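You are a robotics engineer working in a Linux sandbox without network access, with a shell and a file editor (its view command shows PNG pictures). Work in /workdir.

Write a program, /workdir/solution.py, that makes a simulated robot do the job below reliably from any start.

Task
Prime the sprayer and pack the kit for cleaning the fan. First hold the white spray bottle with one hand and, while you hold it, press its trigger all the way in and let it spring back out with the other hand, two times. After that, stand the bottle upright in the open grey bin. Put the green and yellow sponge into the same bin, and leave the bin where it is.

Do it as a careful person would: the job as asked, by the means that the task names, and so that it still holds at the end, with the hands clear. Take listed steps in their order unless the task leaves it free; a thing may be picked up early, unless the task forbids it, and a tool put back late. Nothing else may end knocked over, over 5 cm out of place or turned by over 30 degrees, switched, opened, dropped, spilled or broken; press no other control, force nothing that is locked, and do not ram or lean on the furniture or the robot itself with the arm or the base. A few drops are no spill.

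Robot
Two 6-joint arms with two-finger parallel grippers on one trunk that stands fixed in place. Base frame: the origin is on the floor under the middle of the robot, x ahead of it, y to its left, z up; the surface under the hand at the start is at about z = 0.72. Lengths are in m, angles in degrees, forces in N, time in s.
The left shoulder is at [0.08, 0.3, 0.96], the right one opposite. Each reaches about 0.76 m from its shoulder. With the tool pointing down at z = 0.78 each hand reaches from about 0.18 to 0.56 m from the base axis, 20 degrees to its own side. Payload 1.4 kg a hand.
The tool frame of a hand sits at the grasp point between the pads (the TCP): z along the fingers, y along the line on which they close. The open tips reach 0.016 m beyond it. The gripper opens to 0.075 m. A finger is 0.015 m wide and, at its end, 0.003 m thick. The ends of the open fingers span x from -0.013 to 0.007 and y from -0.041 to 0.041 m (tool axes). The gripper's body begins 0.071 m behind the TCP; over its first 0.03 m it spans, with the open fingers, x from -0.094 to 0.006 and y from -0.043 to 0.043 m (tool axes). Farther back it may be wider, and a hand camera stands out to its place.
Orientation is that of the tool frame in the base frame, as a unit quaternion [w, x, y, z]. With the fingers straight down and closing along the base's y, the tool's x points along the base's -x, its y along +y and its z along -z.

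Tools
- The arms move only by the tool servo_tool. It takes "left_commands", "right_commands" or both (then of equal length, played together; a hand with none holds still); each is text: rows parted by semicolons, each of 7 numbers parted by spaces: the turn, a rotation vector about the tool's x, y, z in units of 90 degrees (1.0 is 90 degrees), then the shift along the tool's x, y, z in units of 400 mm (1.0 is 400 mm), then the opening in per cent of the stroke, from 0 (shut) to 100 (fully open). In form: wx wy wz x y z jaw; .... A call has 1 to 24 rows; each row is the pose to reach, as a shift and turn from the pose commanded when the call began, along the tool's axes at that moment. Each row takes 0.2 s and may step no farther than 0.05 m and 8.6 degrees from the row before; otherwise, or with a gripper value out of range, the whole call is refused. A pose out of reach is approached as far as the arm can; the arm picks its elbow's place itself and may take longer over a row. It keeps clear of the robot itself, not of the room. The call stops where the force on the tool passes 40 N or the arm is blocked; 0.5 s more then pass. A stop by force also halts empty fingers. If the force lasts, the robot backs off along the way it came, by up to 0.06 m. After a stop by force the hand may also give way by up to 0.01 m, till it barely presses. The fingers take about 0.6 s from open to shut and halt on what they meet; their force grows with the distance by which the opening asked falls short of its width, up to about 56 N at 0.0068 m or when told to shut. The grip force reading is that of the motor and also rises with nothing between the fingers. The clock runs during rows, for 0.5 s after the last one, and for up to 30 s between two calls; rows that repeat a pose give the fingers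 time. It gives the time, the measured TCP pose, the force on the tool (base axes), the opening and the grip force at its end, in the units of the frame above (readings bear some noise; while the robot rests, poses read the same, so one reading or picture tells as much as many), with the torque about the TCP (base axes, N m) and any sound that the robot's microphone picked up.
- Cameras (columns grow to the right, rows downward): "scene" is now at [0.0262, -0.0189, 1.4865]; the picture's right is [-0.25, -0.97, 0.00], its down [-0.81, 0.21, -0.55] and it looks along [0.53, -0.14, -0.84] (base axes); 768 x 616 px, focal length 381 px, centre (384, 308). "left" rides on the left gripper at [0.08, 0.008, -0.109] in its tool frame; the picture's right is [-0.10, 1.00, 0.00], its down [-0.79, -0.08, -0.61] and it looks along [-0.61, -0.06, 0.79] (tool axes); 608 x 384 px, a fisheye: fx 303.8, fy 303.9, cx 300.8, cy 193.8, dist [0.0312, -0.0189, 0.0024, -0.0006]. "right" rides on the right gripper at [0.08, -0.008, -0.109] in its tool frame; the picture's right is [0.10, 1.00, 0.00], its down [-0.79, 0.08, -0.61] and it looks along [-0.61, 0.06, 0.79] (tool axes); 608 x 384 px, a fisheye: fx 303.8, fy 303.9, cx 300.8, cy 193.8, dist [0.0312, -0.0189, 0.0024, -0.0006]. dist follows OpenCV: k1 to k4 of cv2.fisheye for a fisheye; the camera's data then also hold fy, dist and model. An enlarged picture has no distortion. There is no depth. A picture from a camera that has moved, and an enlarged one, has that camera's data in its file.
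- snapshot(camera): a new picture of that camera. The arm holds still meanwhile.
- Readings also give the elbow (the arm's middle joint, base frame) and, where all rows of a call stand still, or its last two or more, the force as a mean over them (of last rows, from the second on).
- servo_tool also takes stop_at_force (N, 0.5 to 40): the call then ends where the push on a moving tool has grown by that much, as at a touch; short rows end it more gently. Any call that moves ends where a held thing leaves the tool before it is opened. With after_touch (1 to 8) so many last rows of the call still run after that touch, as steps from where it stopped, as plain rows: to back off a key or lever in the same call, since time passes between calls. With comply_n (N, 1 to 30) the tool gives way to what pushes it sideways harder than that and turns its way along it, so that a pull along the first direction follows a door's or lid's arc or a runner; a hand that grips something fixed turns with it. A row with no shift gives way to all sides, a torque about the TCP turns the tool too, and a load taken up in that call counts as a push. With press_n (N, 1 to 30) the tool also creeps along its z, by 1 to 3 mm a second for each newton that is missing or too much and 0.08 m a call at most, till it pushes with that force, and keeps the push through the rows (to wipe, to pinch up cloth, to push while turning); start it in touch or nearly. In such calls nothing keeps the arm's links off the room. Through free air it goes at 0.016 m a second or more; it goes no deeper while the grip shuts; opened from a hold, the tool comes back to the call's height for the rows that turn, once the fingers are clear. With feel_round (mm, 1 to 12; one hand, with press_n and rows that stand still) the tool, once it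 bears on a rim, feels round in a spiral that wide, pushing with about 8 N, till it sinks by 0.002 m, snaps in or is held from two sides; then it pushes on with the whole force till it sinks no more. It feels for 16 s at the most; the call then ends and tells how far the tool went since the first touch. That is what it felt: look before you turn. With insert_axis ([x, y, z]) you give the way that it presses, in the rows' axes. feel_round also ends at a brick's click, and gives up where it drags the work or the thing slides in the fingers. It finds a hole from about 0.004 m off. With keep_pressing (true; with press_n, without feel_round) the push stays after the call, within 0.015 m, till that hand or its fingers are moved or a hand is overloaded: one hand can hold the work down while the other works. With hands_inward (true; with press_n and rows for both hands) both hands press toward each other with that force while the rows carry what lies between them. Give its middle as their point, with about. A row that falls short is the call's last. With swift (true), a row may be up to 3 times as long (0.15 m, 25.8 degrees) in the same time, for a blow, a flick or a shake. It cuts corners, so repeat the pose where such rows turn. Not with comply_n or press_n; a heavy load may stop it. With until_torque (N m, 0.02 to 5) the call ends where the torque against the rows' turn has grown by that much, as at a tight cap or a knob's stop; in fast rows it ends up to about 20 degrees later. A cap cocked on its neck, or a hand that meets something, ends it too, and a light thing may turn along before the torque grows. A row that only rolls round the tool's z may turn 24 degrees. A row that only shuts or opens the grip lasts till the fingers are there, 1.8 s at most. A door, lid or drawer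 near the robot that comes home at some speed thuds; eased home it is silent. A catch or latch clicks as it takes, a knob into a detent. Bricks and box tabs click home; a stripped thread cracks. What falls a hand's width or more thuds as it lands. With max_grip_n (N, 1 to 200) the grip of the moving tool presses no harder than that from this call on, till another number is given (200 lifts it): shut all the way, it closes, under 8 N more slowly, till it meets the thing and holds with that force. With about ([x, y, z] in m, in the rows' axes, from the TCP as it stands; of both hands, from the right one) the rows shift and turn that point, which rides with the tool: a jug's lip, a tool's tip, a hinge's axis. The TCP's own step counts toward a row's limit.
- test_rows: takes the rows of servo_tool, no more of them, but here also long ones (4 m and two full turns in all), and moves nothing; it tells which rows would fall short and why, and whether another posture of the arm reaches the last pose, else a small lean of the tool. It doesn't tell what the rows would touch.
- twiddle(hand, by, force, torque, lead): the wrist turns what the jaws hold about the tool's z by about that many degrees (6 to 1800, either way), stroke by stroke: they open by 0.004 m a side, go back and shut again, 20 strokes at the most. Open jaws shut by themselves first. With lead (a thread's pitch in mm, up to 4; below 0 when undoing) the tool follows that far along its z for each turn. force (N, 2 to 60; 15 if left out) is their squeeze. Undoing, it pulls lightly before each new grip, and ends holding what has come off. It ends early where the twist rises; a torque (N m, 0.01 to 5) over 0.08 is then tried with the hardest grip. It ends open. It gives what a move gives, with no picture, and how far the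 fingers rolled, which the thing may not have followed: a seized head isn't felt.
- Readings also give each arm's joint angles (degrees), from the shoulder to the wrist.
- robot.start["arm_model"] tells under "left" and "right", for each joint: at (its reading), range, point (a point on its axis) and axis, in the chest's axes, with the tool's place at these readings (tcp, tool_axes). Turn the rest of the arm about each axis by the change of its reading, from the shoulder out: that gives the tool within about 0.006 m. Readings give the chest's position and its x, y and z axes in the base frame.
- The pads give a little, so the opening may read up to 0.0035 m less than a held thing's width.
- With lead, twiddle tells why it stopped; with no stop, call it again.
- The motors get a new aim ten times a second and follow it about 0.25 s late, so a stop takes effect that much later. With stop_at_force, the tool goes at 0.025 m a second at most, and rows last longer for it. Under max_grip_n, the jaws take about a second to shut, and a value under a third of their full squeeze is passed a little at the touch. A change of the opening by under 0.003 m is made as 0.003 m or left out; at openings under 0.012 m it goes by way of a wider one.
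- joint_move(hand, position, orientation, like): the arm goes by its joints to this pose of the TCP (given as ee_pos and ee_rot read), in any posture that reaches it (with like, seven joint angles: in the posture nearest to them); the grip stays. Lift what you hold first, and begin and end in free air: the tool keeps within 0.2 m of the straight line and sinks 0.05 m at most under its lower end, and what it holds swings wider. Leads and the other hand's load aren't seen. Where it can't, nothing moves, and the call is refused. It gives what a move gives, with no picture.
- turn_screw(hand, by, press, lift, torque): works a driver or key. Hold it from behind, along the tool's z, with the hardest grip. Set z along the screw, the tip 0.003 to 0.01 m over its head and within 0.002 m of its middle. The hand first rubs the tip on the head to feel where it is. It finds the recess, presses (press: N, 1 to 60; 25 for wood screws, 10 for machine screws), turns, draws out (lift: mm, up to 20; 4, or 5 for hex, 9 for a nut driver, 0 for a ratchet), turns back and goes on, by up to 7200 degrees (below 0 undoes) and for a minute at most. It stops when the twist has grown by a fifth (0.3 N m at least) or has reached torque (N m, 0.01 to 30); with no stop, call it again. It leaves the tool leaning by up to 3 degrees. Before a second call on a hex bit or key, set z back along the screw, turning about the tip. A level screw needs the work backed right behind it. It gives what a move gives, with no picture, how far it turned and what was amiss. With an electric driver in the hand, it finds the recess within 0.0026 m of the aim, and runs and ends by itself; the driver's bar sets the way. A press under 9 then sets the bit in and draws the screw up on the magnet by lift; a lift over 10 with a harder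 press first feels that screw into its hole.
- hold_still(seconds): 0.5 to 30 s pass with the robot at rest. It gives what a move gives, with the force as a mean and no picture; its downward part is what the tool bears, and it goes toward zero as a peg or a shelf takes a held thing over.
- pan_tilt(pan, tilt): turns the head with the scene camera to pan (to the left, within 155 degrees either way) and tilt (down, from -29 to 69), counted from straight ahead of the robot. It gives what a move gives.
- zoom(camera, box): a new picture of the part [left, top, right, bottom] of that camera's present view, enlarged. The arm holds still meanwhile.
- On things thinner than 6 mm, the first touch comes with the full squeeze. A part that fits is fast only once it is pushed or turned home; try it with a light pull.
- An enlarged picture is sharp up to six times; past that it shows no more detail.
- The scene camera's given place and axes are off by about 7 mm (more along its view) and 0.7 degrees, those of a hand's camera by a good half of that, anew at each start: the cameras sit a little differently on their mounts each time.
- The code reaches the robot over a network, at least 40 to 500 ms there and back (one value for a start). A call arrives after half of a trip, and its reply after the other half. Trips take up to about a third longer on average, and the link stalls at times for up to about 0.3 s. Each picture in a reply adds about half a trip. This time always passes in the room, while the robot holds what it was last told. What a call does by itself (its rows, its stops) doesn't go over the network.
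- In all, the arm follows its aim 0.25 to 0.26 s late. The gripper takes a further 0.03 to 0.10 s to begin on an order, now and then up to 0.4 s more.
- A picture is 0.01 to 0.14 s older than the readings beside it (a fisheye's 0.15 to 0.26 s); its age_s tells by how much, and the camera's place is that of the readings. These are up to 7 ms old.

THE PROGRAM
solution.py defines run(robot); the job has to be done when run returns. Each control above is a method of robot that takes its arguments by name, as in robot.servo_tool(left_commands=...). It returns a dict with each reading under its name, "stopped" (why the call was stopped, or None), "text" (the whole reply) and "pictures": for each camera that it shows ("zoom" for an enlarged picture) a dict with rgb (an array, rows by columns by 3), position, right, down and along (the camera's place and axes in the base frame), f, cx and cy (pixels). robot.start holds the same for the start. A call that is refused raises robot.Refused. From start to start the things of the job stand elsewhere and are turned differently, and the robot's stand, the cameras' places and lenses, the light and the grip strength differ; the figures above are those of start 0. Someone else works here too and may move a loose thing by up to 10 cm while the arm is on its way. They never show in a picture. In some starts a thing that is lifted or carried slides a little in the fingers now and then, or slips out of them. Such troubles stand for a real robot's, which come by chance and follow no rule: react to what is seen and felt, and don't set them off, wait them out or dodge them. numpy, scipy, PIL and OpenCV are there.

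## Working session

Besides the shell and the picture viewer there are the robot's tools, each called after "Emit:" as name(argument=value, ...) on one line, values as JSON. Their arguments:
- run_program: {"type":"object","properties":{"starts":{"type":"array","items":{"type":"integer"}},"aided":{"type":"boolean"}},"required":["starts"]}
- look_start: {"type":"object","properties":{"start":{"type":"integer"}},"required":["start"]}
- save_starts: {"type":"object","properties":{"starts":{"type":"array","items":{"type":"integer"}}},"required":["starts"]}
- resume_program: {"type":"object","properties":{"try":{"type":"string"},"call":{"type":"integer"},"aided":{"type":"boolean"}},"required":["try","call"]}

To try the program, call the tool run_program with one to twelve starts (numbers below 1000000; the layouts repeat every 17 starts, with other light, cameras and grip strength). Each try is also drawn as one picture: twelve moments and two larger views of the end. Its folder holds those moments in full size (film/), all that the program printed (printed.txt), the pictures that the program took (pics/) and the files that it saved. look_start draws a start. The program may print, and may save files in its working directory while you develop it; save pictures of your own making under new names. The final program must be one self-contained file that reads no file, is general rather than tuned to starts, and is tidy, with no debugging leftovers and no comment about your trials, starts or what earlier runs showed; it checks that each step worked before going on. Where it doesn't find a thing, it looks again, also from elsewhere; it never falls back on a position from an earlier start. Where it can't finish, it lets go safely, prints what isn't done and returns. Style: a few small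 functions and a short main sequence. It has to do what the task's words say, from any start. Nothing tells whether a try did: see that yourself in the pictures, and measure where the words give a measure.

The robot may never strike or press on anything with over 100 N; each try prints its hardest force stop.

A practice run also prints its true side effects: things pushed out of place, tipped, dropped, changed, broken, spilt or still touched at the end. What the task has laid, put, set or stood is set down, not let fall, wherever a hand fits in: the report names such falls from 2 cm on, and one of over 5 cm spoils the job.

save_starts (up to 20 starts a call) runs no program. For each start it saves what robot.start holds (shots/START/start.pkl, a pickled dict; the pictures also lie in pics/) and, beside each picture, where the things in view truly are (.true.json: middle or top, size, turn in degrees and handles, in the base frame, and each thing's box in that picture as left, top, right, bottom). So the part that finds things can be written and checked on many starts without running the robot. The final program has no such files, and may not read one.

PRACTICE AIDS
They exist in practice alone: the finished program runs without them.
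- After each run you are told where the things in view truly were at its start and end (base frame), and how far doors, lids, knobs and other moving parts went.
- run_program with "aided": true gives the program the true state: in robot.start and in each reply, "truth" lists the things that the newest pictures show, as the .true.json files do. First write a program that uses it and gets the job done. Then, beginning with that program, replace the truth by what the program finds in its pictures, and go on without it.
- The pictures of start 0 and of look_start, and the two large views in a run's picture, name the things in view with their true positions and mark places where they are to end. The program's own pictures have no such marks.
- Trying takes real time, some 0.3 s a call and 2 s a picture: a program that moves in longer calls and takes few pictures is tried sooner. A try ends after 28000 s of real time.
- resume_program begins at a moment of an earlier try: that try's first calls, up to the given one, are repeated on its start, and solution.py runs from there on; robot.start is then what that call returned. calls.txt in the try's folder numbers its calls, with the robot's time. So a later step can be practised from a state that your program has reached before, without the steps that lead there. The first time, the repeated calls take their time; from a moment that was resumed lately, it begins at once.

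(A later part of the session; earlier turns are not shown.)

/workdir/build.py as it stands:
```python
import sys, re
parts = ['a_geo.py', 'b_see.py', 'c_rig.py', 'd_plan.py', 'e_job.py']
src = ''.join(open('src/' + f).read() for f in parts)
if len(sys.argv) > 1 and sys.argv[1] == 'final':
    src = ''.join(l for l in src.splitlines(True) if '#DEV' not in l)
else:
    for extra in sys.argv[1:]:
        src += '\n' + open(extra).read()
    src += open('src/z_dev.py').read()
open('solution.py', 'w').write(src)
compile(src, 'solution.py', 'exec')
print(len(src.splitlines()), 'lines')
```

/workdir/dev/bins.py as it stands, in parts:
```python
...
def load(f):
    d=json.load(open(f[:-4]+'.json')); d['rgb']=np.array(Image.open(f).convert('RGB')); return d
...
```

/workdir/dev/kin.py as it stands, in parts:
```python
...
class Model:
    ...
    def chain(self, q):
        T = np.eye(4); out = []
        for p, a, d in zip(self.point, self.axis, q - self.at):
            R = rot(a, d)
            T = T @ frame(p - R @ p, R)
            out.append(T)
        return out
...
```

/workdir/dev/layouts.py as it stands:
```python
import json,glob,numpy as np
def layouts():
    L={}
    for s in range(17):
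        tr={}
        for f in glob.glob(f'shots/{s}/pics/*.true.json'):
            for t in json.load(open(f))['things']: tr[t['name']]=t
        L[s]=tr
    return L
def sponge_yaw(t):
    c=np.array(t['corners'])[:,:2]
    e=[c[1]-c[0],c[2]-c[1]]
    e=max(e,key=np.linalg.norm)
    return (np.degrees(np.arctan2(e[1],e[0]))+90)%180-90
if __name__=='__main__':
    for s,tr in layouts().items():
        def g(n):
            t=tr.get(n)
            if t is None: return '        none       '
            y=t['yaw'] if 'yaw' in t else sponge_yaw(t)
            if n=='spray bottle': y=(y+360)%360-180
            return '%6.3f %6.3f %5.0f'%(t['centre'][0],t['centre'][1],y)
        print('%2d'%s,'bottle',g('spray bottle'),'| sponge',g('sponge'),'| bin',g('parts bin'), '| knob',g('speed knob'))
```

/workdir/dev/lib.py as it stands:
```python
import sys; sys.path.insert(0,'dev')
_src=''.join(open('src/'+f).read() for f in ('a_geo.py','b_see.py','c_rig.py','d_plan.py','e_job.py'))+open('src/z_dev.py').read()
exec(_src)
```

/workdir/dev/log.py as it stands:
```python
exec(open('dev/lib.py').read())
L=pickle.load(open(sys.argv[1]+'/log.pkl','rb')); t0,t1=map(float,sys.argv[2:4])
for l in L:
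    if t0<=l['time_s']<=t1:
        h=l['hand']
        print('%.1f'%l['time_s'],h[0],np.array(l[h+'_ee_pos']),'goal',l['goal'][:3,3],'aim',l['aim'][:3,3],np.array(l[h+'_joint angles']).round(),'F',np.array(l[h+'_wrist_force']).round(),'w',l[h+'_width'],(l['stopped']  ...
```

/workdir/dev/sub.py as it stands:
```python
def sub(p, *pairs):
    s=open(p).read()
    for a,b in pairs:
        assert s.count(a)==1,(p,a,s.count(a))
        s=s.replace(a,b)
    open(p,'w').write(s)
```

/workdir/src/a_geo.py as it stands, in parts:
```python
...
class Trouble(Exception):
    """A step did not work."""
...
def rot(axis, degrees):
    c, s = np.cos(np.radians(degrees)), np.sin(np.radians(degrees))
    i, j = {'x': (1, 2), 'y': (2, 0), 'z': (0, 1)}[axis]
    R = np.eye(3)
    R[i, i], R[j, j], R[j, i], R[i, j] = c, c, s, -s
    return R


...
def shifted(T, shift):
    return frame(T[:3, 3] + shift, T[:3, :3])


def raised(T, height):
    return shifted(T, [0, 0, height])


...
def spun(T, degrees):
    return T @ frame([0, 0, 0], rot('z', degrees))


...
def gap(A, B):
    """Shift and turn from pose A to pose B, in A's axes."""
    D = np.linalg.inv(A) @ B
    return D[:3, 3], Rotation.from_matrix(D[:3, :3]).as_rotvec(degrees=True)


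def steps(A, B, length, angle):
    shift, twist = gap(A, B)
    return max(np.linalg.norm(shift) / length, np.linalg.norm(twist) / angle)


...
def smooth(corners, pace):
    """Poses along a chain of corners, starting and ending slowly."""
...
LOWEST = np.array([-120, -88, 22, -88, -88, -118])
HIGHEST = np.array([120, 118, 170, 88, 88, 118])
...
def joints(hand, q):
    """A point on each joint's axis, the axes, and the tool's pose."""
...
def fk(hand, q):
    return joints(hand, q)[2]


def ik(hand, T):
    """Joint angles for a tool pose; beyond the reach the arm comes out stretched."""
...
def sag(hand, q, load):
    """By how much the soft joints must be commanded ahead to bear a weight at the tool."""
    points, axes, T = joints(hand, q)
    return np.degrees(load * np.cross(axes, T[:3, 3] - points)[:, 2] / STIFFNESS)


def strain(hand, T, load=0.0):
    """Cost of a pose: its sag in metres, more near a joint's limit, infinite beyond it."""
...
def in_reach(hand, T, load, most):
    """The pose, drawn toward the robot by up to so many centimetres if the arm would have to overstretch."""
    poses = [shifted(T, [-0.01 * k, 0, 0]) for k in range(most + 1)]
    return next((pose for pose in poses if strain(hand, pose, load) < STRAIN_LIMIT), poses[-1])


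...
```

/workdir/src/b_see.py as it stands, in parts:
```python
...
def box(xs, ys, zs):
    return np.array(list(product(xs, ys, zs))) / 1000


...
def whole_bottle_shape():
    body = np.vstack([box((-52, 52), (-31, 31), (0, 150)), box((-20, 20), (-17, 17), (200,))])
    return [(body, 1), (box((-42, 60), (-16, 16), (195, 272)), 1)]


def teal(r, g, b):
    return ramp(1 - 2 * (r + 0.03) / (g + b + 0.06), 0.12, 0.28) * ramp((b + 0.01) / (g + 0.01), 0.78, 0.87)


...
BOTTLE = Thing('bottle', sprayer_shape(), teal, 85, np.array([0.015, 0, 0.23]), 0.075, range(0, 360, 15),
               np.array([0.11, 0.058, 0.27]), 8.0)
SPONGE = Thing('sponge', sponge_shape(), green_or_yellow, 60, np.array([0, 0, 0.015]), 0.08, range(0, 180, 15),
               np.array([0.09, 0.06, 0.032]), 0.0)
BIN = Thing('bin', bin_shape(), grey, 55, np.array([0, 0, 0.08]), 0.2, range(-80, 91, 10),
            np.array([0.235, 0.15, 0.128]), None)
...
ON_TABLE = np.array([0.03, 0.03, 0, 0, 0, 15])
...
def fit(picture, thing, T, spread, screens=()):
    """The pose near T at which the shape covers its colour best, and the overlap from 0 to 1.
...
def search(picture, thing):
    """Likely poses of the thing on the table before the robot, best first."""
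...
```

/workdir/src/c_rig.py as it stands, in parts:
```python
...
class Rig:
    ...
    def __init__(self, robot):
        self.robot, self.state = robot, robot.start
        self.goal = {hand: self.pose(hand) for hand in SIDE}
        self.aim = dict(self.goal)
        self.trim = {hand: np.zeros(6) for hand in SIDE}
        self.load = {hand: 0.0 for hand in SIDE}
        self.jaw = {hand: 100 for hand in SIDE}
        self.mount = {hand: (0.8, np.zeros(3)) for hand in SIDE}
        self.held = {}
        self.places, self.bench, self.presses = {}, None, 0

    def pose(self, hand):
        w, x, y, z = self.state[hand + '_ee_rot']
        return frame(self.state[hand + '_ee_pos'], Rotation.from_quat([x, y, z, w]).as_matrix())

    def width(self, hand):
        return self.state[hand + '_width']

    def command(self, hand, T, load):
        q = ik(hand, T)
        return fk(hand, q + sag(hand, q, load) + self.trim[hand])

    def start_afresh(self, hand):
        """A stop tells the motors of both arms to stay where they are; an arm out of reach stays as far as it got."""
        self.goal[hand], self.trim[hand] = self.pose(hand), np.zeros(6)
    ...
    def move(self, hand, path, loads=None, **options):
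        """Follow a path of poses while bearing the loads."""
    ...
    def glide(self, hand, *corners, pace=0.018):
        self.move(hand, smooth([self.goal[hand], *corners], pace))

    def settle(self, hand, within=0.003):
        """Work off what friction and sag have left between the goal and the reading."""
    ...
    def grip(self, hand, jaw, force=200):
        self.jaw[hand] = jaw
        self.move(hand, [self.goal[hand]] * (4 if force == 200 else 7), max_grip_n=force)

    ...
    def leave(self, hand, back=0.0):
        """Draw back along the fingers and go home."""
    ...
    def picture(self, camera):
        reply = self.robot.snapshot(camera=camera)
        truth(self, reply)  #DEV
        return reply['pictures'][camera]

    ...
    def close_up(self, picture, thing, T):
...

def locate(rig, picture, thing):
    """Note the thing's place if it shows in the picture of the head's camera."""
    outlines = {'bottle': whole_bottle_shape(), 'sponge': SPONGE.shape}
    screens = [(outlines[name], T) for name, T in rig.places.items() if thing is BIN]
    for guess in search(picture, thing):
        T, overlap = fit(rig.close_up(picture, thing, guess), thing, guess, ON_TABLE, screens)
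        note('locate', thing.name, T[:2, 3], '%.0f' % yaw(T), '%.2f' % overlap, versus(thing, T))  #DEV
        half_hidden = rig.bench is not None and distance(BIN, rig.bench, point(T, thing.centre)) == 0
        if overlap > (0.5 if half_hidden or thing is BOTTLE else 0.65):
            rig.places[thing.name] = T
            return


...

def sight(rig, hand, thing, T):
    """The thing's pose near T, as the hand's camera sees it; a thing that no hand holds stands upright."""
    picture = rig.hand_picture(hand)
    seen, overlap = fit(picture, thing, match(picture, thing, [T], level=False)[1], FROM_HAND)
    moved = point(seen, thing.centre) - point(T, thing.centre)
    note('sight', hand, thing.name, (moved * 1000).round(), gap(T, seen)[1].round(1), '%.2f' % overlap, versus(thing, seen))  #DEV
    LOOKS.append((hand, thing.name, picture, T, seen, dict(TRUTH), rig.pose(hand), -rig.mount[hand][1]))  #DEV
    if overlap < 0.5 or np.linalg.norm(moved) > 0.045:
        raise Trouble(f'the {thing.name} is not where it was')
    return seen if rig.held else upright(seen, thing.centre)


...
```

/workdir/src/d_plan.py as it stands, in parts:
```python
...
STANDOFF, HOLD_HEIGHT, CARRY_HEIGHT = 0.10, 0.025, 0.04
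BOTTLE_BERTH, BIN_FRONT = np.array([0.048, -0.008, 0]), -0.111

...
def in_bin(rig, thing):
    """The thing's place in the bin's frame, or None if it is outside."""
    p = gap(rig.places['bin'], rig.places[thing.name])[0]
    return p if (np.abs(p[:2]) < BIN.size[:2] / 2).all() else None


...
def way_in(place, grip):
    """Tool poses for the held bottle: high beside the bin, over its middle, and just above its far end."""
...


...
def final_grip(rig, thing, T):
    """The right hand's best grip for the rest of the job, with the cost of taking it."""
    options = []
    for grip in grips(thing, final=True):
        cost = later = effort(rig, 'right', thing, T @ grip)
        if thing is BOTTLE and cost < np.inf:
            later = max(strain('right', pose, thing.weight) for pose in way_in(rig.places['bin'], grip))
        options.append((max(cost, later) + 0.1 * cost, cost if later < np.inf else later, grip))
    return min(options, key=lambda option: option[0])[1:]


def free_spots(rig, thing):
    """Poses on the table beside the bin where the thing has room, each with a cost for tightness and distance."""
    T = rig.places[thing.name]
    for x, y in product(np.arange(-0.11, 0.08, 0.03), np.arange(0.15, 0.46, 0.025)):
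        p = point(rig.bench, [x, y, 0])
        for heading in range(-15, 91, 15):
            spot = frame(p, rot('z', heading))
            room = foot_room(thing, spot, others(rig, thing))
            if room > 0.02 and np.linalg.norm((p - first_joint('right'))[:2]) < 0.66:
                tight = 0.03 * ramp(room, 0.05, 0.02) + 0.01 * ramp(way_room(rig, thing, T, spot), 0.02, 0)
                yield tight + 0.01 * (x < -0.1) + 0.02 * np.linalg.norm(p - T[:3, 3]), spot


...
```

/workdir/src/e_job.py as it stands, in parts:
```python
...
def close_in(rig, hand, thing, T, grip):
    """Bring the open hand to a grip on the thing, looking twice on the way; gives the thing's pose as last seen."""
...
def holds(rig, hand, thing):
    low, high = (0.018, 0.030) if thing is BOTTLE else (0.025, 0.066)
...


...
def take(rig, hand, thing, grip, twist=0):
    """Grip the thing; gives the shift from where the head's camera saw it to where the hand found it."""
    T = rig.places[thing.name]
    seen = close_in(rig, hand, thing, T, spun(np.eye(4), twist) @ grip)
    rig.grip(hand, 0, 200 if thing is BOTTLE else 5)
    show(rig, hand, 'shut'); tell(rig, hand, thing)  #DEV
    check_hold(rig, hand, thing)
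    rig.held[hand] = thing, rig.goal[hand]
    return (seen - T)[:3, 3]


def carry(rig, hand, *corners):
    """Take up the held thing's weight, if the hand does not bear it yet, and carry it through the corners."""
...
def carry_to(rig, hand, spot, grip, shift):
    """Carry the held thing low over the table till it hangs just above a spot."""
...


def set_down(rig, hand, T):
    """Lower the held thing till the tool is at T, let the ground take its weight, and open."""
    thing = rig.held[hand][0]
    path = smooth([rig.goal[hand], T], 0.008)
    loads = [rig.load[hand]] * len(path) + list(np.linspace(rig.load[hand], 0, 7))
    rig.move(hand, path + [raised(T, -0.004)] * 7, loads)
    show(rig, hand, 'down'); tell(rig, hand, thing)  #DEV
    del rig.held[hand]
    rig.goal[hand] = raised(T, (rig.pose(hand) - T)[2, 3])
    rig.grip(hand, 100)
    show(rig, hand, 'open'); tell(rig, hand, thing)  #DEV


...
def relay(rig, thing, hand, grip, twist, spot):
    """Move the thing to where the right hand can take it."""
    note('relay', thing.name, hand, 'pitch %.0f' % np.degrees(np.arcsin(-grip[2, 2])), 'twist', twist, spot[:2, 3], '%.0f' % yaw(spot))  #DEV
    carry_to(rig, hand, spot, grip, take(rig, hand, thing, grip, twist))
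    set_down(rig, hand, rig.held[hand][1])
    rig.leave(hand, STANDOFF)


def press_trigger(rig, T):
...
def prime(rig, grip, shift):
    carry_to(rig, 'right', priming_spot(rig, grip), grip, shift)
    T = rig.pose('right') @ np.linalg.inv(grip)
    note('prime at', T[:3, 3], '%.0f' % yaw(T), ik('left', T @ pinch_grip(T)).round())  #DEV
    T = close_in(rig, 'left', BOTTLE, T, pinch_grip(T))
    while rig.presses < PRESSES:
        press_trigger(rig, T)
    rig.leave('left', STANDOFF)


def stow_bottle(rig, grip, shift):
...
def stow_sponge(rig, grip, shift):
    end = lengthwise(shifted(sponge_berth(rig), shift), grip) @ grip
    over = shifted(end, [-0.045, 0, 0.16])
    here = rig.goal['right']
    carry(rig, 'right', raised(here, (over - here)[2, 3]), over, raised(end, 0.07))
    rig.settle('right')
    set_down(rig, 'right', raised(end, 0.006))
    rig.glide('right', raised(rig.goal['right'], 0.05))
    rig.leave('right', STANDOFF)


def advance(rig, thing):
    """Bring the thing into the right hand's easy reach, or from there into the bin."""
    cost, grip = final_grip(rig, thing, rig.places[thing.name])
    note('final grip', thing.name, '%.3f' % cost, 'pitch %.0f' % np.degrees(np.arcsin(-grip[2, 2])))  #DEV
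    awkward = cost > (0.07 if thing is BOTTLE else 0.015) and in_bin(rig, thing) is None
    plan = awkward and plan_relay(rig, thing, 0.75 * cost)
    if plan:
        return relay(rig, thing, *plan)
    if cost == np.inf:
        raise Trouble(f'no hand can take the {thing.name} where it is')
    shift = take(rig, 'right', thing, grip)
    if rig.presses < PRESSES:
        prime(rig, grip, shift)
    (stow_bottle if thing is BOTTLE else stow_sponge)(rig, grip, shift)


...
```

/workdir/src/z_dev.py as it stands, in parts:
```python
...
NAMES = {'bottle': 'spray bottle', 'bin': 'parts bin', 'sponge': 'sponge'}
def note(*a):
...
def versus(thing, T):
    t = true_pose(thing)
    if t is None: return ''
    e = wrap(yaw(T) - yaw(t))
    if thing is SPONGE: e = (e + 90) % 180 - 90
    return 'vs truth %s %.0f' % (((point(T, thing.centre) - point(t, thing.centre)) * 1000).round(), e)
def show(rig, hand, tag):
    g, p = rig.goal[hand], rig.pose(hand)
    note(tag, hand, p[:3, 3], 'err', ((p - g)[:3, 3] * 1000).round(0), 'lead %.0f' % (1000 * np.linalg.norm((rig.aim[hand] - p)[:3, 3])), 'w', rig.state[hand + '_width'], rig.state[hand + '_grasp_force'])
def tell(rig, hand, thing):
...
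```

```bash
cd /workdir; awk '$1>155' runs/028_start21/notes.txt | cut -c1-170; python dev/log.py runs/028_start21 200 230 | cut -c1-200; python - <<'E'
import pickle
for l in pickle.load(open('/workdir/runs/028_start21/log.pkl','rb')):
    if l['time_s']>160:
        for t in l.get('truth') or []:
            if t['name']=='spray bottle': print(l['time_s'],t['centre'],t['yaw'],t.get('tilt'))
E
```

```text
169.8 carried right [ 0.501 -0.225  1.014] err [ 1.  1. 12.] lead 47 w 0.024 59.2
169.8       truth bottle [0.488, -0.221, 0.892] [0.754, 1.03] tilt 3 yaw 175 trig -0.0
173.4 down right [ 0.501 -0.225  0.982] err [1. 1. 9.] lead 9 w 0.024 59.2
173.4       truth bottle [0.489, -0.221, 0.863] [0.724, 1.001] tilt 3 yaw 175 trig -0.0
175.3 open right [ 0.497 -0.226  0.982] err [-3.  0. -0.] lead 3 w 0.0751 0.2
175.3       truth bottle [0.487, -0.219, 0.861] [0.723, 1.0] tilt 4 yaw 175 trig -0.0
180.3 locate bottle [ 0.49  -0.224] 174 0.77 vs truth [-2. -4. -6.] -1
180.3 locate sponge [0.359 0.074] 66 0.96 vs truth [-2.  0.  0.] 1
180.3 locate bin [ 0.449 -0.238] 1 0.79 vs truth [0. 1. 0.] 1
180.3 final grip sponge 0.000 pitch 58
190.2 sight right sponge [-1. 18. 11.] [-0.9 -1.8  4.2] 0.98 vs truth [-3. 19. 11.] 5
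192.2 sight right sponge [ 2. -0. -3.] [-0.6 -1.8  0.1] 0.98 vs truth [-2. 18.  9.] 5
197.0 close right [0.359 0.092 0.752] err [-0. -0.  1.] lead 5 w 0.0751 0.1
200.2 shut right [0.359 0.092 0.752] err [-0. -0.  0.] lead 4 w 0.0548 4.3
200.2       truth sponge [0.36, 0.075, 0.736] 0.752 tilt None yaw -115 trig -0.0
208.7 carried right [ 0.387 -0.219  0.823] err [-1.  0.  2.] lead 2 w 0.051 5.2
208.7       truth sponge [0.384, -0.222, 0.809] 0.827 tilt None yaw 175 trig -0.0
213.3 down right [ 0.39  -0.219  0.758] err [2. 0. 4.] lead 5 w 0.051 4.9
213.3       truth sponge [0.387, -0.222, 0.745] 0.763 tilt None yaw 176 trig -0.0
215.2 open right [ 0.39  -0.221  0.758] err [ 2. -1. -0.] lead 2 w 0.0748 0.0
215.2       truth sponge [0.386, -0.219, 0.74] 0.756 tilt None yaw 174 trig -0.0
224.4 locate bottle [ 0.491 -0.201] 155 0.73 vs truth [-2.  1. -6.] -1
224.4 locate sponge [ 0.399 -0.225] -2 0.75 vs truth [16. -4. -4.] 1
224.4 locate bin [ 0.445 -0.233] -3 0.81 vs truth [-2.  1.  0.] 0
200.2 r [0.359 0.092 0.752] goal [0.359 0.092 0.752] aim [0.358 0.094 0.748] [ 51.  47.   0.  96.   6.  80. -17.] F [-2. -2.  1.] w 0.0548  []
206.0 r [ 0.345 -0.203  0.912] goal [ 0.388 -0.219  0.822] aim [ 0.343 -0.207  0.912] [ 21. -10.   0. 132.  27.  99.  15.] F [5. 3. 1.] w 0.051  []
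208.7 r [ 0.387 -0.219  0.823] goal [ 0.388 -0.219  0.822] aim [ 0.388 -0.219  0.822] [ 16.   9.   0. 137.   3.  98.  13.] F [-0.  0. -0.] w 0.051  []
213.3 r [ 0.39  -0.219  0.758] goal [ 0.388 -0.219  0.754] aim [ 0.388 -0.219  0.754] [ 16.  23.   0. 141. -15.  98.  13.] F [-0.  1.  2.] w 0.051  []
215.2 r [ 0.39  -0.221  0.758] goal [ 0.388 -0.219  0.758] aim [ 0.388 -0.219  0.758] [ 16.  23.   0. 140. -15.  98.  13.] F [ 2. -0. -2.] w 0.0748  []
217.2 r [ 0.379 -0.223  0.8  ] goal [ 0.388 -0.219  0.808] aim [ 0.388 -0.219  0.808] [ 16.  13.   0. 139.  -1.  98.  13.] F [-4. -2. -2.] w 0.0748  []
222.9 r [ 0.297 -0.394  1.101] goal [ 0.24 -0.48  1.1 ] aim [ 0.297 -0.395  1.101] [-22. -42.   0. 120.  43.  90.   1.] F [1. 2. 1.] w 0.0748  []
224.4 r [ 0.24  -0.478  1.101] goal [ 0.24 -0.48  1.1 ] aim [ 0.24 -0.48  1.1 ] [-45. -43.   0. 122.  41.  90.   0.] F [ 0.  2. -1.] w 0.0748  []
160.5 [0.517, -0.035, 0.879] 70.0 3
166.1 [0.402, -0.184, 1.018] -5.0 3
169.8 [0.488, -0.221, 0.892] -5.0 3
173.4 [0.489, -0.221, 0.863] -5.0 3
175.3 [0.487, -0.219, 0.861] -5.0 4
180.3 [0.487, -0.219, 0.861] -5.0 4
187.6 [0.487, -0.219, 0.861] -5.0 4
190.2 [0.487, -0.219, 0.861] -5.0 4
192.2 [0.487, -0.219, 0.861] -5.0 4
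194.1 [0.487, -0.219, 0.861] -5.0 4
195.3 [0.487, -0.219, 0.861] -5.0 4
197.0 [0.487, -0.219, 0.861] -5.0 4
200.2 [0.487, -0.219, 0.861] -5.0 4
206.0 [0.487, -0.219, 0.861] -5.0 4
208.7 [0.487, -0.219, 0.861] -5.0 4
213.3 [0.488, -0.216, 0.861] -8.0 4
215.2 [0.486, -0.215, 0.861] -10.0 4
217.2 [0.488, -0.2, 0.861] -23.0 3
222.9 [0.488, -0.199, 0.861] -24.0 4
224.4 [0.488, -0.199, 0.861] -24.0 4
```

View /workdir/runs/028_start21/film.png

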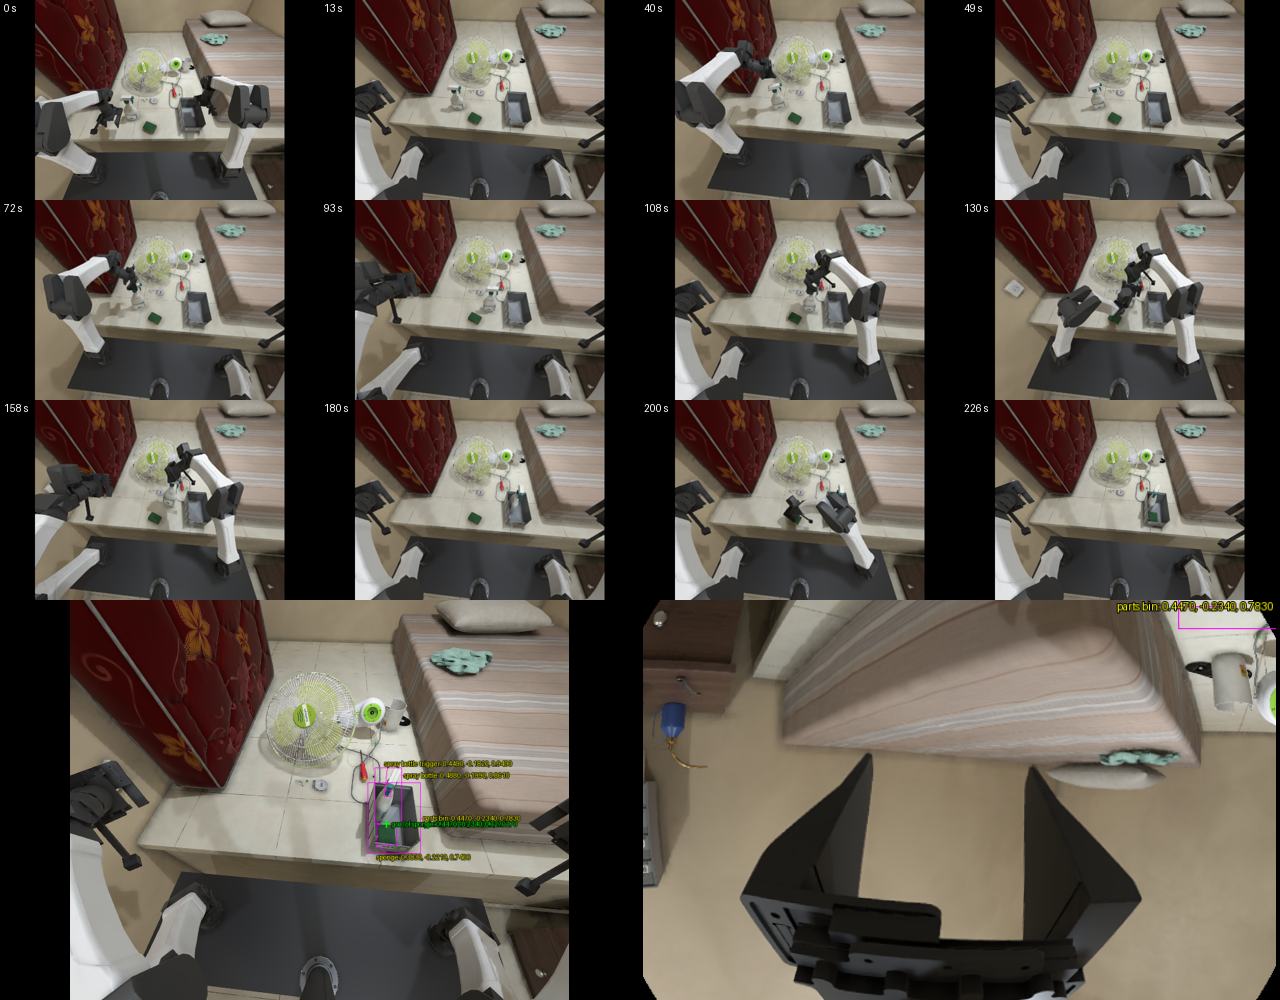

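```bash
cd /workdir; cat > dev/t23.py <<'E'
exec(open('/workdir/dev/lib.py').read())
import glob
rows=[]
for d in sorted(glob.glob('/workdir/runs/0*/log.pkl')):
    if d[14:17]<sys.argv[1]: continue
    L=pickle.load(open(d,'rb')); t={}; bin0=None; first=None
    for l in L:
        for x in l.get('truth') or []: t[x['name']]=x
        if 'parts bin' in t and bin0 is None: bin0=t['parts bin']
        if first is None and 'spray bottle' in t and 'parts bin' in t and l['right_width']>0.07 and abs(t['spray bottle']['centre'][1]-t['parts bin']['centre'][1])<0.06 and t['spray bottle']['centre'][2]<0.87 and l['right_ee_pos'][2]>1.09: first=dict(t)
    if first is None: continue
    s=d[14:25]
    for tt in (first,t):
        b,n=tt['spray bottle'],tt['parts bin']
        R=rot('z',n['yaw']+90); rel=R.T@(np.array(b['centre'])-n['centre'])*1000
        s+=' | rel %4.0f %4.0f z %.3f yaw %4.0f tilt %s'%(rel[0],rel[1],b['centre'][2],b['yaw'],b.get('tilt'))+' bin %s'%((np.array(n['centre'])-bin0['centre'])*1000).round()
    rows.append((first['spray bottle'].get('tilt') or 0,s))
for _,s in sorted(rows): print(s)
print(t['parts bin']); print(t['spray bottle'])
E
python dev/t23.py 022
```

```text
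025_start13 | rel   40    5 z 0.859 yaw -180 tilt 0 bin [ 1.  0. -1.] | rel   41    6 z 0.859 yaw  180 tilt 0 bin [-1.  2. -1.]
027_start3/ | rel   40    2 z 0.859 yaw -178 tilt 0 bin [ 1.  0. -1.] | rel   41    1 z 0.859 yaw -178 tilt 0 bin [-4.  2. -1.]
027_start4/ | rel   42    9 z 0.859 yaw  177 tilt 0 bin [ 1.  0. -1.] | rel   42    9 z 0.859 yaw  174 tilt 0 bin [-5.  5. -2.]
028_start18 | rel   34   24 z 0.859 yaw   -3 tilt 0 bin [ 1.  0. -1.] | rel   34   24 z 0.859 yaw   -3 tilt 0 bin [ 1.  0. -1.]
022_start10 | rel   35    0 z 0.860 yaw    0 tilt 1 bin [ 1.  0. -1.] | rel   35    0 z 0.860 yaw    0 tilt 1 bin [ 1.  0. -1.]
022_start5/ | rel   26  -10 z 0.860 yaw    2 tilt 1 bin [ 0.  0. -1.] | rel   46  -15 z 0.861 yaw    3 tilt 4 bin [ 1.  1. -2.]
022_start9/ | rel   34   -1 z 0.860 yaw    1 tilt 1 bin [ 1.  0. -1.] | rel   36   -2 z 0.859 yaw    2 tilt 0 bin [-9.  9. -1.]
024_start9/ | rel   34   -1 z 0.860 yaw    1 tilt 1 bin [0. 0. 0.] | rel   35   -1 z 0.859 yaw   -1 tilt 0 bin [-3.  6. -1.]
025_start12 | rel   38   -5 z 0.860 yaw    2 tilt 1 bin [ 1.  0. -1.] | rel   38   -4 z 0.860 yaw    2 tilt 1 bin [ 1.  0. -1.]
027_start15 | rel   40  -18 z 0.860 yaw    2 tilt 1 bin [ 1.  0. -1.] | rel   40  -18 z 0.860 yaw    2 tilt 1 bin [ 1.  0. -1.]
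028_start20 | rel   39   -7 z 0.860 yaw    1 tilt 1 bin [ 1.  0. -1.] | rel   39   -9 z 0.860 yaw    2 tilt 1 bin [ 6.  1. -1.]
028_start23 | rel   25   -3 z 0.860 yaw   -1 tilt 1 bin [ 1.  0. -1.] | rel   31   -5 z 0.859 yaw   -1 tilt 0 bin [-3.  3. -1.]
028_start24 | rel   38  -22 z 0.859 yaw    3 tilt 1 bin [ 1.  0. -1.] | rel   43  -21 z 0.859 yaw    5 tilt 0 bin [ 0. -6. -1.]
028_start26 | rel   35    0 z 0.860 yaw    2 tilt 1 bin [ 1.  0. -1.] | rel   36   -1 z 0.859 yaw    0 tilt 0 bin [-3.  5. -2.]
022_start1/ | rel   37   15 z 0.861 yaw   -3 tilt 3 bin [ 1.  0. -1.] | rel   47    3 z 0.861 yaw    0 tilt 4 bin [ 6. -2. -1.]
022_start7/ | rel   42  -23 z 0.861 yaw    3 tilt 3 bin [1. 0. 0.] | rel   41  -23 z 0.861 yaw    4 tilt 3 bin [ 0. -3. -1.]
025_start6/ | rel   38    0 z 0.861 yaw    0 tilt 3 bin [ 1.  0. -1.] | rel   38   -4 z 0.861 yaw    0 tilt 4 bin [ 1.  0. -1.]
027_start0/ | rel   41   14 z 0.861 yaw  178 tilt 3 bin [ 1.  1. -1.] | rel   47   15 z 0.860 yaw  177 tilt 1 bin [-3.  3. -1.]
028_start22 | rel   29  -22 z 0.861 yaw    4 tilt 3 bin [-1.  0.  2.] | rel   29  -22 z 0.861 yaw    3 tilt 2 bin [0. 1. 1.]
028_start28 | rel   41   15 z 0.862 yaw  178 tilt 3 bin [ 0.  0. -1.] | rel   41   15 z 0.862 yaw  178 tilt 3 bin [ 0.  0. -1.]
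023_start1/ | rel   47    2 z 0.862 yaw   -1 tilt 4 bin [0. 0. 0.] | rel   47    2 z 0.862 yaw   -1 tilt 4 bin [0. 0. 0.]
025_start11 | rel   42   13 z 0.862 yaw  180 tilt 4 bin [ 1.  0. -1.] | rel   42   13 z 0.862 yaw  180 tilt 4 bin [ 1.  0. -1.]
025_start14 | rel   42  -22 z 0.862 yaw    0 tilt 4 bin [ 1.  0. -1.] | rel   42  -23 z 0.862 yaw    0 tilt 4 bin [ 1.  0. -1.]
025_start15 | rel   47    6 z 0.862 yaw    1 tilt 4 bin [ 8.  1. -1.] | rel   47    6 z 0.862 yaw    1 tilt 4 bin [ 8.  1. -1.]
028_start17 | rel   43   17 z 0.862 yaw  178 tilt 4 bin [ 0.  1. -1.] | rel   50   19 z 0.860 yaw  179 tilt 2 bin [-6.  1. -2.]
028_start21 | rel   38   20 z 0.861 yaw   -5 tilt 4 bin [ 0.  1. -1.] | rel   39   37 z 0.861 yaw  -24 tilt 4 bin [-2.  6. -1.]
028_start25 | rel   52    8 z 0.862 yaw -180 tilt 4 bin [ 4.  1. -2.] | rel   52    8 z 0.862 yaw -180 tilt 4 bin [ 4.  1. -2.]
028_start27 | rel   41   -7 z 0.862 yaw   -1 tilt 4 bin [ 1.  0. -1.] | rel   41   -7 z 0.862 yaw   -1 tilt 4 bin [ 1.  0. -1.]
022_start2/ | rel   38    3 z 0.863 yaw   -3 tilt 5 bin [ 1. -1.  1.] | rel   38    3 z 0.863 yaw   -3 tilt 4 bin [ 1. -1.  1.]
022_start8/ | rel   46  -17 z 0.862 yaw   -1 tilt 5 bin [ 1.  0. -1.] | rel   46  -17 z 0.862 yaw   -1 tilt 5 bin [ 1.  0. -1.]
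025_start16 | rel   50   -8 z 0.862 yaw  177 tilt 5 bin [ 1.  0. -1.] | rel   50   -8 z 0.862 yaw  177 tilt 5 bin [ 1.  0. -1.]
{'name': 'parts bin', 'centre': [0.499, -0.24, 0.783], 'size': [0.15, 0.235, 0.125], 'yaw': -90.0, 'tilt': 0, 'foot_top_z': [0.72, 0.846], 'handles': [[0.385, -0.24, 0.785]]}
{'name': 'spray bottle', 'centre': [0.54, -0.225, 0.862], 'size': [0.111, 0.058, 0.27], 'yaw': 178.0, 'tilt': 3, 'foot_top_z': [0.723, 1.0]}
```

```bash
cd /workdir; python - <<'E'
exec(open('/workdir/dev/lib.py').read())
L=pickle.load(open('runs/028_start24/log.pkl','rb'))
l=[l for l in L if abs(l['time_s']-191.3)<0.05][0]
here=l['goal']; end=[l for l in L if abs(l['time_s']-323.0)<0.05][0]['goal']
over=shifted(end,[-0.045,0,0.16])
for T in smooth([here,raised(here,(over-here)[2,3]),over,raised(end,0.07)],0.04): print(T[:3,3],ik('right',T).round())
E
cat dev/lib.py | head -30; cat dev/t13.py
```

```text
[0.542 0.099 0.739] [41. 75. 44. 24. -8. 11.]
[0.542 0.099 0.755] [41. 74. 44. 26. -8. 11.]
[0.542 0.099 0.777] [41. 72. 43. 29. -8. 11.]
[0.542 0.099 0.806] [41. 70. 40. 34. -8. 11.]
[0.542 0.099 0.843] [41. 69. 33. 42. -8. 11.]
[0.542 0.099 0.888] [41. 74. 14. 56. -8. 11.]
[0.526 0.052 0.888] [ 39.  51.  56.  36. -10.  13.]
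[0.509 0.002 0.888] [ 36.  40.  76.  28. -11.  15.]
[ 0.492 -0.049  0.888] [ 33.  31.  91.  23. -12.  17.]
[ 0.475 -0.097  0.888] [ 29.  24. 102.  19. -13.  18.]
[ 0.461 -0.139  0.888] [ 25.  18. 110.  17. -13.  19.]
[ 0.466 -0.154  0.869] [ 23.  19. 113.  13. -13.  18.]
[ 0.479 -0.154  0.843] [ 22.  24. 113.   8. -13.  17.]
[ 0.488 -0.154  0.824] [ 22.  28. 112.   5. -12.  17.]
[ 0.495 -0.154  0.81 ] [ 21.  31. 111.   3. -12.  17.]
[ 0.501 -0.154  0.798] [ 21.  34. 110.   1. -12.  16.]
import sys; sys.path.insert(0,'dev')
_src=''.join(open('src/'+f).read() for f in ('a_geo.py','b_see.py','c_rig.py','d_plan.py','e_job.py'))+open('src/z_dev.py').read()
exec(_src)
exec(open('dev/lib.py').read())
import layouts
class R: pass
pitch=lambda g: np.degrees(np.arcsin(-g[2,2]))
for s,tr in list(layouts.layouts().items())[int(sys.argv[1])::2]:
    rig=R(); t=tr['spray bottle']; Rz=rot('z',t['yaw']+180)
    B=frame(np.r_[t['centre'][:2],.72]-Rz@[.0055,0,0],Rz)
    S=frame(np.r_[tr['sponge']['centre'][:2],.72],rot('z',layouts.sponge_yaw(tr['sponge'])))
    N=frame(np.r_[tr['parts bin']['centre'][:2],.72])
    rig.places=dict(bottle=B,sponge=S,bin=N); rig.bench=N
    t0=time.time()
    c,g2=final_grip(rig,BOTTLE,B); spot=B
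    out='%2d %.3f'%(s,c)
    try:
        if c>0.07:
            hand,grip,twist,spot=plan_relay(rig,BOTTLE,.75*c)
            c,g2=final_grip(rig,BOTTLE,spot)
            out+=' %s p%.0f tw%3d %.3f|%s %4.0f %.3f p%.0f'%(hand[0],pitch(grip),twist,effort(rig,hand,BOTTLE,spun(B,twist)@grip),(spot-N)[:2,3],yaw(spot),c,pitch(g2))
        rig.places['bottle']=spot
        P=priming_spot(rig,g2); T=raised(P,.025); L=T@pinch_grip(T)
        out+=' |prime %s %.0f %.3f %s'%(P[:2,3],yaw(P),strain('right',T@g2,8),ik('left',backed(L,.1))[[0,2,4]].round())
        beside,over,above=way_in(N,g2); rest=P@g2; near=between(rest,beside,.7)
        low=[in_reach('right', raised(T, (rest - T)[2, 3] + 0.065), BOTTLE.weight, 4) for T in (rest, near)]
        path=smooth([T@g2,*low,beside,over,above],0.018)
        rim=np.array(list(product((-.05,0,.05),(-.029,.029),(0,))))
        out+=' stow %.3f clear %.3f'%(max(strain('right',p,8) for p in path), min(distance(BIN,N,point(p@np.linalg.inv(g2),rim)).min() for p in path if (p-N)[1,3]>0.04))
    except Trouble as e: out+=str(e)
    rig.places['bottle']=N@frame(BOTTLE_BERTH)
    c,g=final_grip(rig,SPONGE,S)
    out+=' |sp %.3f'%c
    if c>0.015:
        pl=plan_relay(rig,SPONGE,.75*c)
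        if pl:
            hand,grip,twist,spot=pl; c,g=final_grip(rig,SPONGE,spot)
            out+=' %s p%.0f %.3f %s %.0f %.3f'%(hand[0],pitch(grip),effort(rig,hand,SPONGE,S@grip),(spot-N)[:2,3],yaw(spot),c)
    print(out,'%.0fs'%(time.time()-t0),flush=True)
```

```bash
cd /workdir; cat > dev/t24.py <<'E'
exec(open('/workdir/dev/lib.py').read())
import glob,re,layouts
LY=layouts.layouts()
br=lambda l:[np.array([float(x) for x in re.findall(r'-?\d+\.?\d*',s)]) for s in re.findall(r'\[([^\]]*)\]',l)]
for d in sorted(glob.glob('/workdir/runs/0*/notes.txt')):
    if d[14:17]<sys.argv[1]: continue
    s=int(re.findall(r'start(\d+)',d)[0])%17; out=[]
    for k,n in NAMES.items():
        l=[l for l in open(d) if 'locate '+k in l]
        if l:
            b=br(l[0]); p=b[0]-(b[1][:2]/1000 if len(b)>1 else 0)
            out.append(np.linalg.norm(p-LY[s][n]['centre'][:2])*1000)
    if out and max(out)>12: print(d[14:26],np.round(out))
E
python dev/t24.py 020
```

```text
023_start1/n [440.   3.   0.]
024_start9/n [470.   1.  65.]
```

```bash
cd /workdir; python - <<'E'
exec(open('dev/sub.py').read())
sub('src/c_rig.py',
('''        q = ik(hand, T)
        return fk(hand, q + sag(hand, q, load) + self.trim[hand])
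''','''        q = ik(hand, T)
        q += sag(hand, q, load) + self.trim[hand]
        q[3:] = np.clip(q[3:], LOWEST[3:] + 1.5, HIGHEST[3:] - 1.5)
        return fk(hand, q)
'''),
('''        self.held = {}
        self.places, self.bench, self.presses = {}, None, 0
''','''        self.held, self.places, self.last_tried, self.relays = {}, {}, {}, []
        self.bench, self.presses = None, 0
'''),
('''def locate(rig, picture, thing):
    """Note the thing's place if it shows in the picture of the head's camera."""
    outlines = {'bottle': whole_bottle_shape(), 'sponge': SPONGE.shape}
    screens = [(outlines[name], T) for name, T in rig.places.items() if thing is BIN]
    for guess in search(picture, thing):
''','''def screens_of_bin(rig):
    """What may hide a part of the bin from the head's camera: the right arm, the bottle and the sponge."""
    points, _, tool = joints('right', ik('right', rig.pose('right')))
    outlines = {'bottle': whole_bottle_shape(), 'sponge': SPONGE.shape}
    things = [(outlines[name], T) for name, T in rig.places.items() if name in outlines]
    return [(limb_shape([*points[1:5], tool[:3, 3]]), np.eye(4)), *things]


def locate(rig, picture, thing):
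    """Note the thing's place if it shows in the picture of the head's camera."""
    screens = screens_of_bin(rig) if thing is BIN else []
    for guess in search(picture, thing):
'''),
('''def sight(rig, hand, thing, T):''','''def check_bin(rig):
    T = rig.places['bin']
    seen, overlap = fit(rig.close_up(rig.picture('scene'), BIN, T), BIN, T, ON_TABLE, screens_of_bin(rig))
    note('check bin', (1000 * gap(T, seen)[0]).round(), gap(T, seen)[1].round(), '%.2f' % overlap)  #DEV
    if overlap < 0.5 or steps(T, seen, 0.025, 10) > 1:
        raise Trouble('the bin is not where it was')


def sight(rig, hand, thing, T):'''))
sub('src/b_see.py',
('''def teal(r, g, b):''','''def limb_shape(chain):
    cube = box((-45, 45), (-45, 45), (-45, 45))
    return [(np.vstack([cube + near, cube + far]), 1) for near, far in zip(chain, chain[1:])]


def teal(r, g, b):'''))
sub('src/d_plan.py',
('np.array([0.048, -0.008, 0])','np.array([0.042, -0.004, 0])'),
('''        if thing is BOTTLE and cost < np.inf:
            later = max(strain('right', pose, thing.weight) for pose in way_in(rig.places['bin'], grip))
''','''        if thing is SPONGE:
            later += 0.1 * abs(grip[2, 2])
        elif cost < np.inf:
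            later = max(strain('right', pose, thing.weight) for pose in way_in(rig.places['bin'], grip))
'''))
sub('src/e_job.py',
('''    T = rig.places[thing.name]
    seen = close_in(rig, hand, thing, T, spun(np.eye(4), twist) @ grip)
''','''    T = rig.places[thing.name]
    shift = (close_in(rig, hand, thing, T, spun(np.eye(4), twist) @ grip) - T)[:3, 3]
    seen_twice = np.linalg.norm(T[:3, 3] - rig.last_tried.get(thing.name, 0)) < 0.01
    rig.last_tried[thing.name] = T[:3, 3]
    if np.linalg.norm(shift[:2]) > 0.028 and not seen_twice:
        raise Trouble(f'the {thing.name} may have been moved')
'''),
('''    return (seen - T)[:3, 3]
''','''    return shift
'''),
('''def set_down(rig, hand, T):
    """Lower the held thing till the tool is at T, let the ground take its weight, and open."""
    thing = rig.held[hand][0]
    path = smooth([rig.goal[hand], T], 0.008)
    loads = [rig.load[hand]] * len(path) + list(np.linspace(rig.load[hand], 0, 7))
    rig.move(hand, path + [raised(T, -0.004)] * 7, loads)
    show(rig, hand, 'down'); tell(rig, hand, thing)  #DEV
    del rig.held[hand]
    rig.goal[hand] = raised(T, (rig.pose(hand) - T)[2, 3])
    rig.grip(hand, 100)
''','''def lower(rig, hand, T):
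    """Lower the held thing till the tool is at T and the ground takes its weight."""
    path = smooth([rig.goal[hand], T], 0.008)
    loads = [rig.load[hand]] * len(path) + list(np.linspace(rig.load[hand], 0, 7))
    rig.move(hand, path + [raised(T, -0.004)] * 7, loads)
    show(rig, hand, 'down'); tell(rig, hand, rig.held[hand][0])  #DEV
    rig.goal[hand] = raised(T, (rig.pose(hand) - T)[2, 3])


def sponge_clings(rig, hand):
    """Draw the fingers off the sponge, and shut them above it to feel whether it has come along.

    The joints' friction shifts the hand sideways as it starts to rise, so it opens only after that.
    """
    rig.glide(hand, raised(rig.goal[hand], 0.009))
    show(rig, hand, 'eased'); tell(rig, hand, SPONGE)  #DEV
    rig.grip(hand, 100)
    show(rig, hand, 'opened'); tell(rig, hand, SPONGE)  #DEV
    rig.glide(hand, shifted(rig.goal[hand], [-0.012, 0, 0.04]), pace=0.005)
    show(rig, hand, 'risen'); tell(rig, hand, SPONGE)  #DEV
    rig.grip(hand, 0, 5)
    if holds(rig, hand, SPONGE): note('CLINGS', rig.width(hand))  #DEV
    return holds(rig, hand, SPONGE)


def set_down(rig, hand, T):
    thing = rig.held[hand][0]
    for _ in range(3):
        lower(rig, hand, T if thing is BOTTLE else raised(T, -0.003))
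        if thing is BOTTLE or not sponge_clings(rig, hand):
            break
    del rig.held[hand]
    rig.grip(hand, 100)
'''),
('''    carry_to(rig, hand, spot, grip, take(rig, hand, thing, grip, twist))
    set_down(rig, hand, rig.held[hand][1])
    rig.leave(hand, STANDOFF)
''','''    carry_to(rig, hand, spot, grip, take(rig, hand, thing, grip, twist))
    set_down(rig, hand, rig.held[hand][1])
    rig.relays.append(thing.name)
    rig.leave(hand, STANDOFF if thing is BOTTLE else 0.05)
'''),
('''    rig.leave('left', STANDOFF)
''','''    rig.leave('left', STANDOFF)
    check_bin(rig)
'''),
('''    carry(rig, 'right', raised(here, (over - here)[2, 3]), over, raised(end, 0.07))
    rig.settle('right')
    set_down(rig, 'right', raised(end, 0.006))
    rig.glide('right', raised(rig.goal['right'], 0.05))
    rig.leave('right', STANDOFF)
''','''    high = in_reach('right', raised(here, (over - here)[2, 3]), 0, 6)
    carry(rig, 'right', high, in_reach('right', over, 0, 4), raised(end, 0.07))
    rig.settle('right')
    set_down(rig, 'right', raised(end, 0.006))
    rig.leave('right', STANDOFF)
'''),
('''    awkward = cost > (0.07 if thing is BOTTLE else 0.015) and in_bin(rig, thing) is None
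''','''    bearable = (0.07 if thing is BOTTLE else 0.018) + 0.015 * rig.relays.count(thing.name)
    awkward = cost > bearable and in_bin(rig, thing) is None
'''))
E
python build.py; sed -n '/^def final_grip/,/^def free_spots/p' src/d_plan.py
```

```text
1115 lines
def final_grip(rig, thing, T):
    """The right hand's best grip for the rest of the job, with the cost of taking it."""
    options = []
    for grip in grips(thing, final=True):
        cost = later = effort(rig, 'right', thing, T @ grip)
        if thing is SPONGE:
            later += 0.1 * abs(grip[2, 2])
        elif cost < np.inf:
            later = max(strain('right', pose, thing.weight) for pose in way_in(rig.places['bin'], grip))
        options.append((max(cost, later) + 0.1 * cost, cost if later < np.inf else later, grip))
    return min(options, key=lambda option: option[0])[1:]


def free_spots(rig, thing):
```

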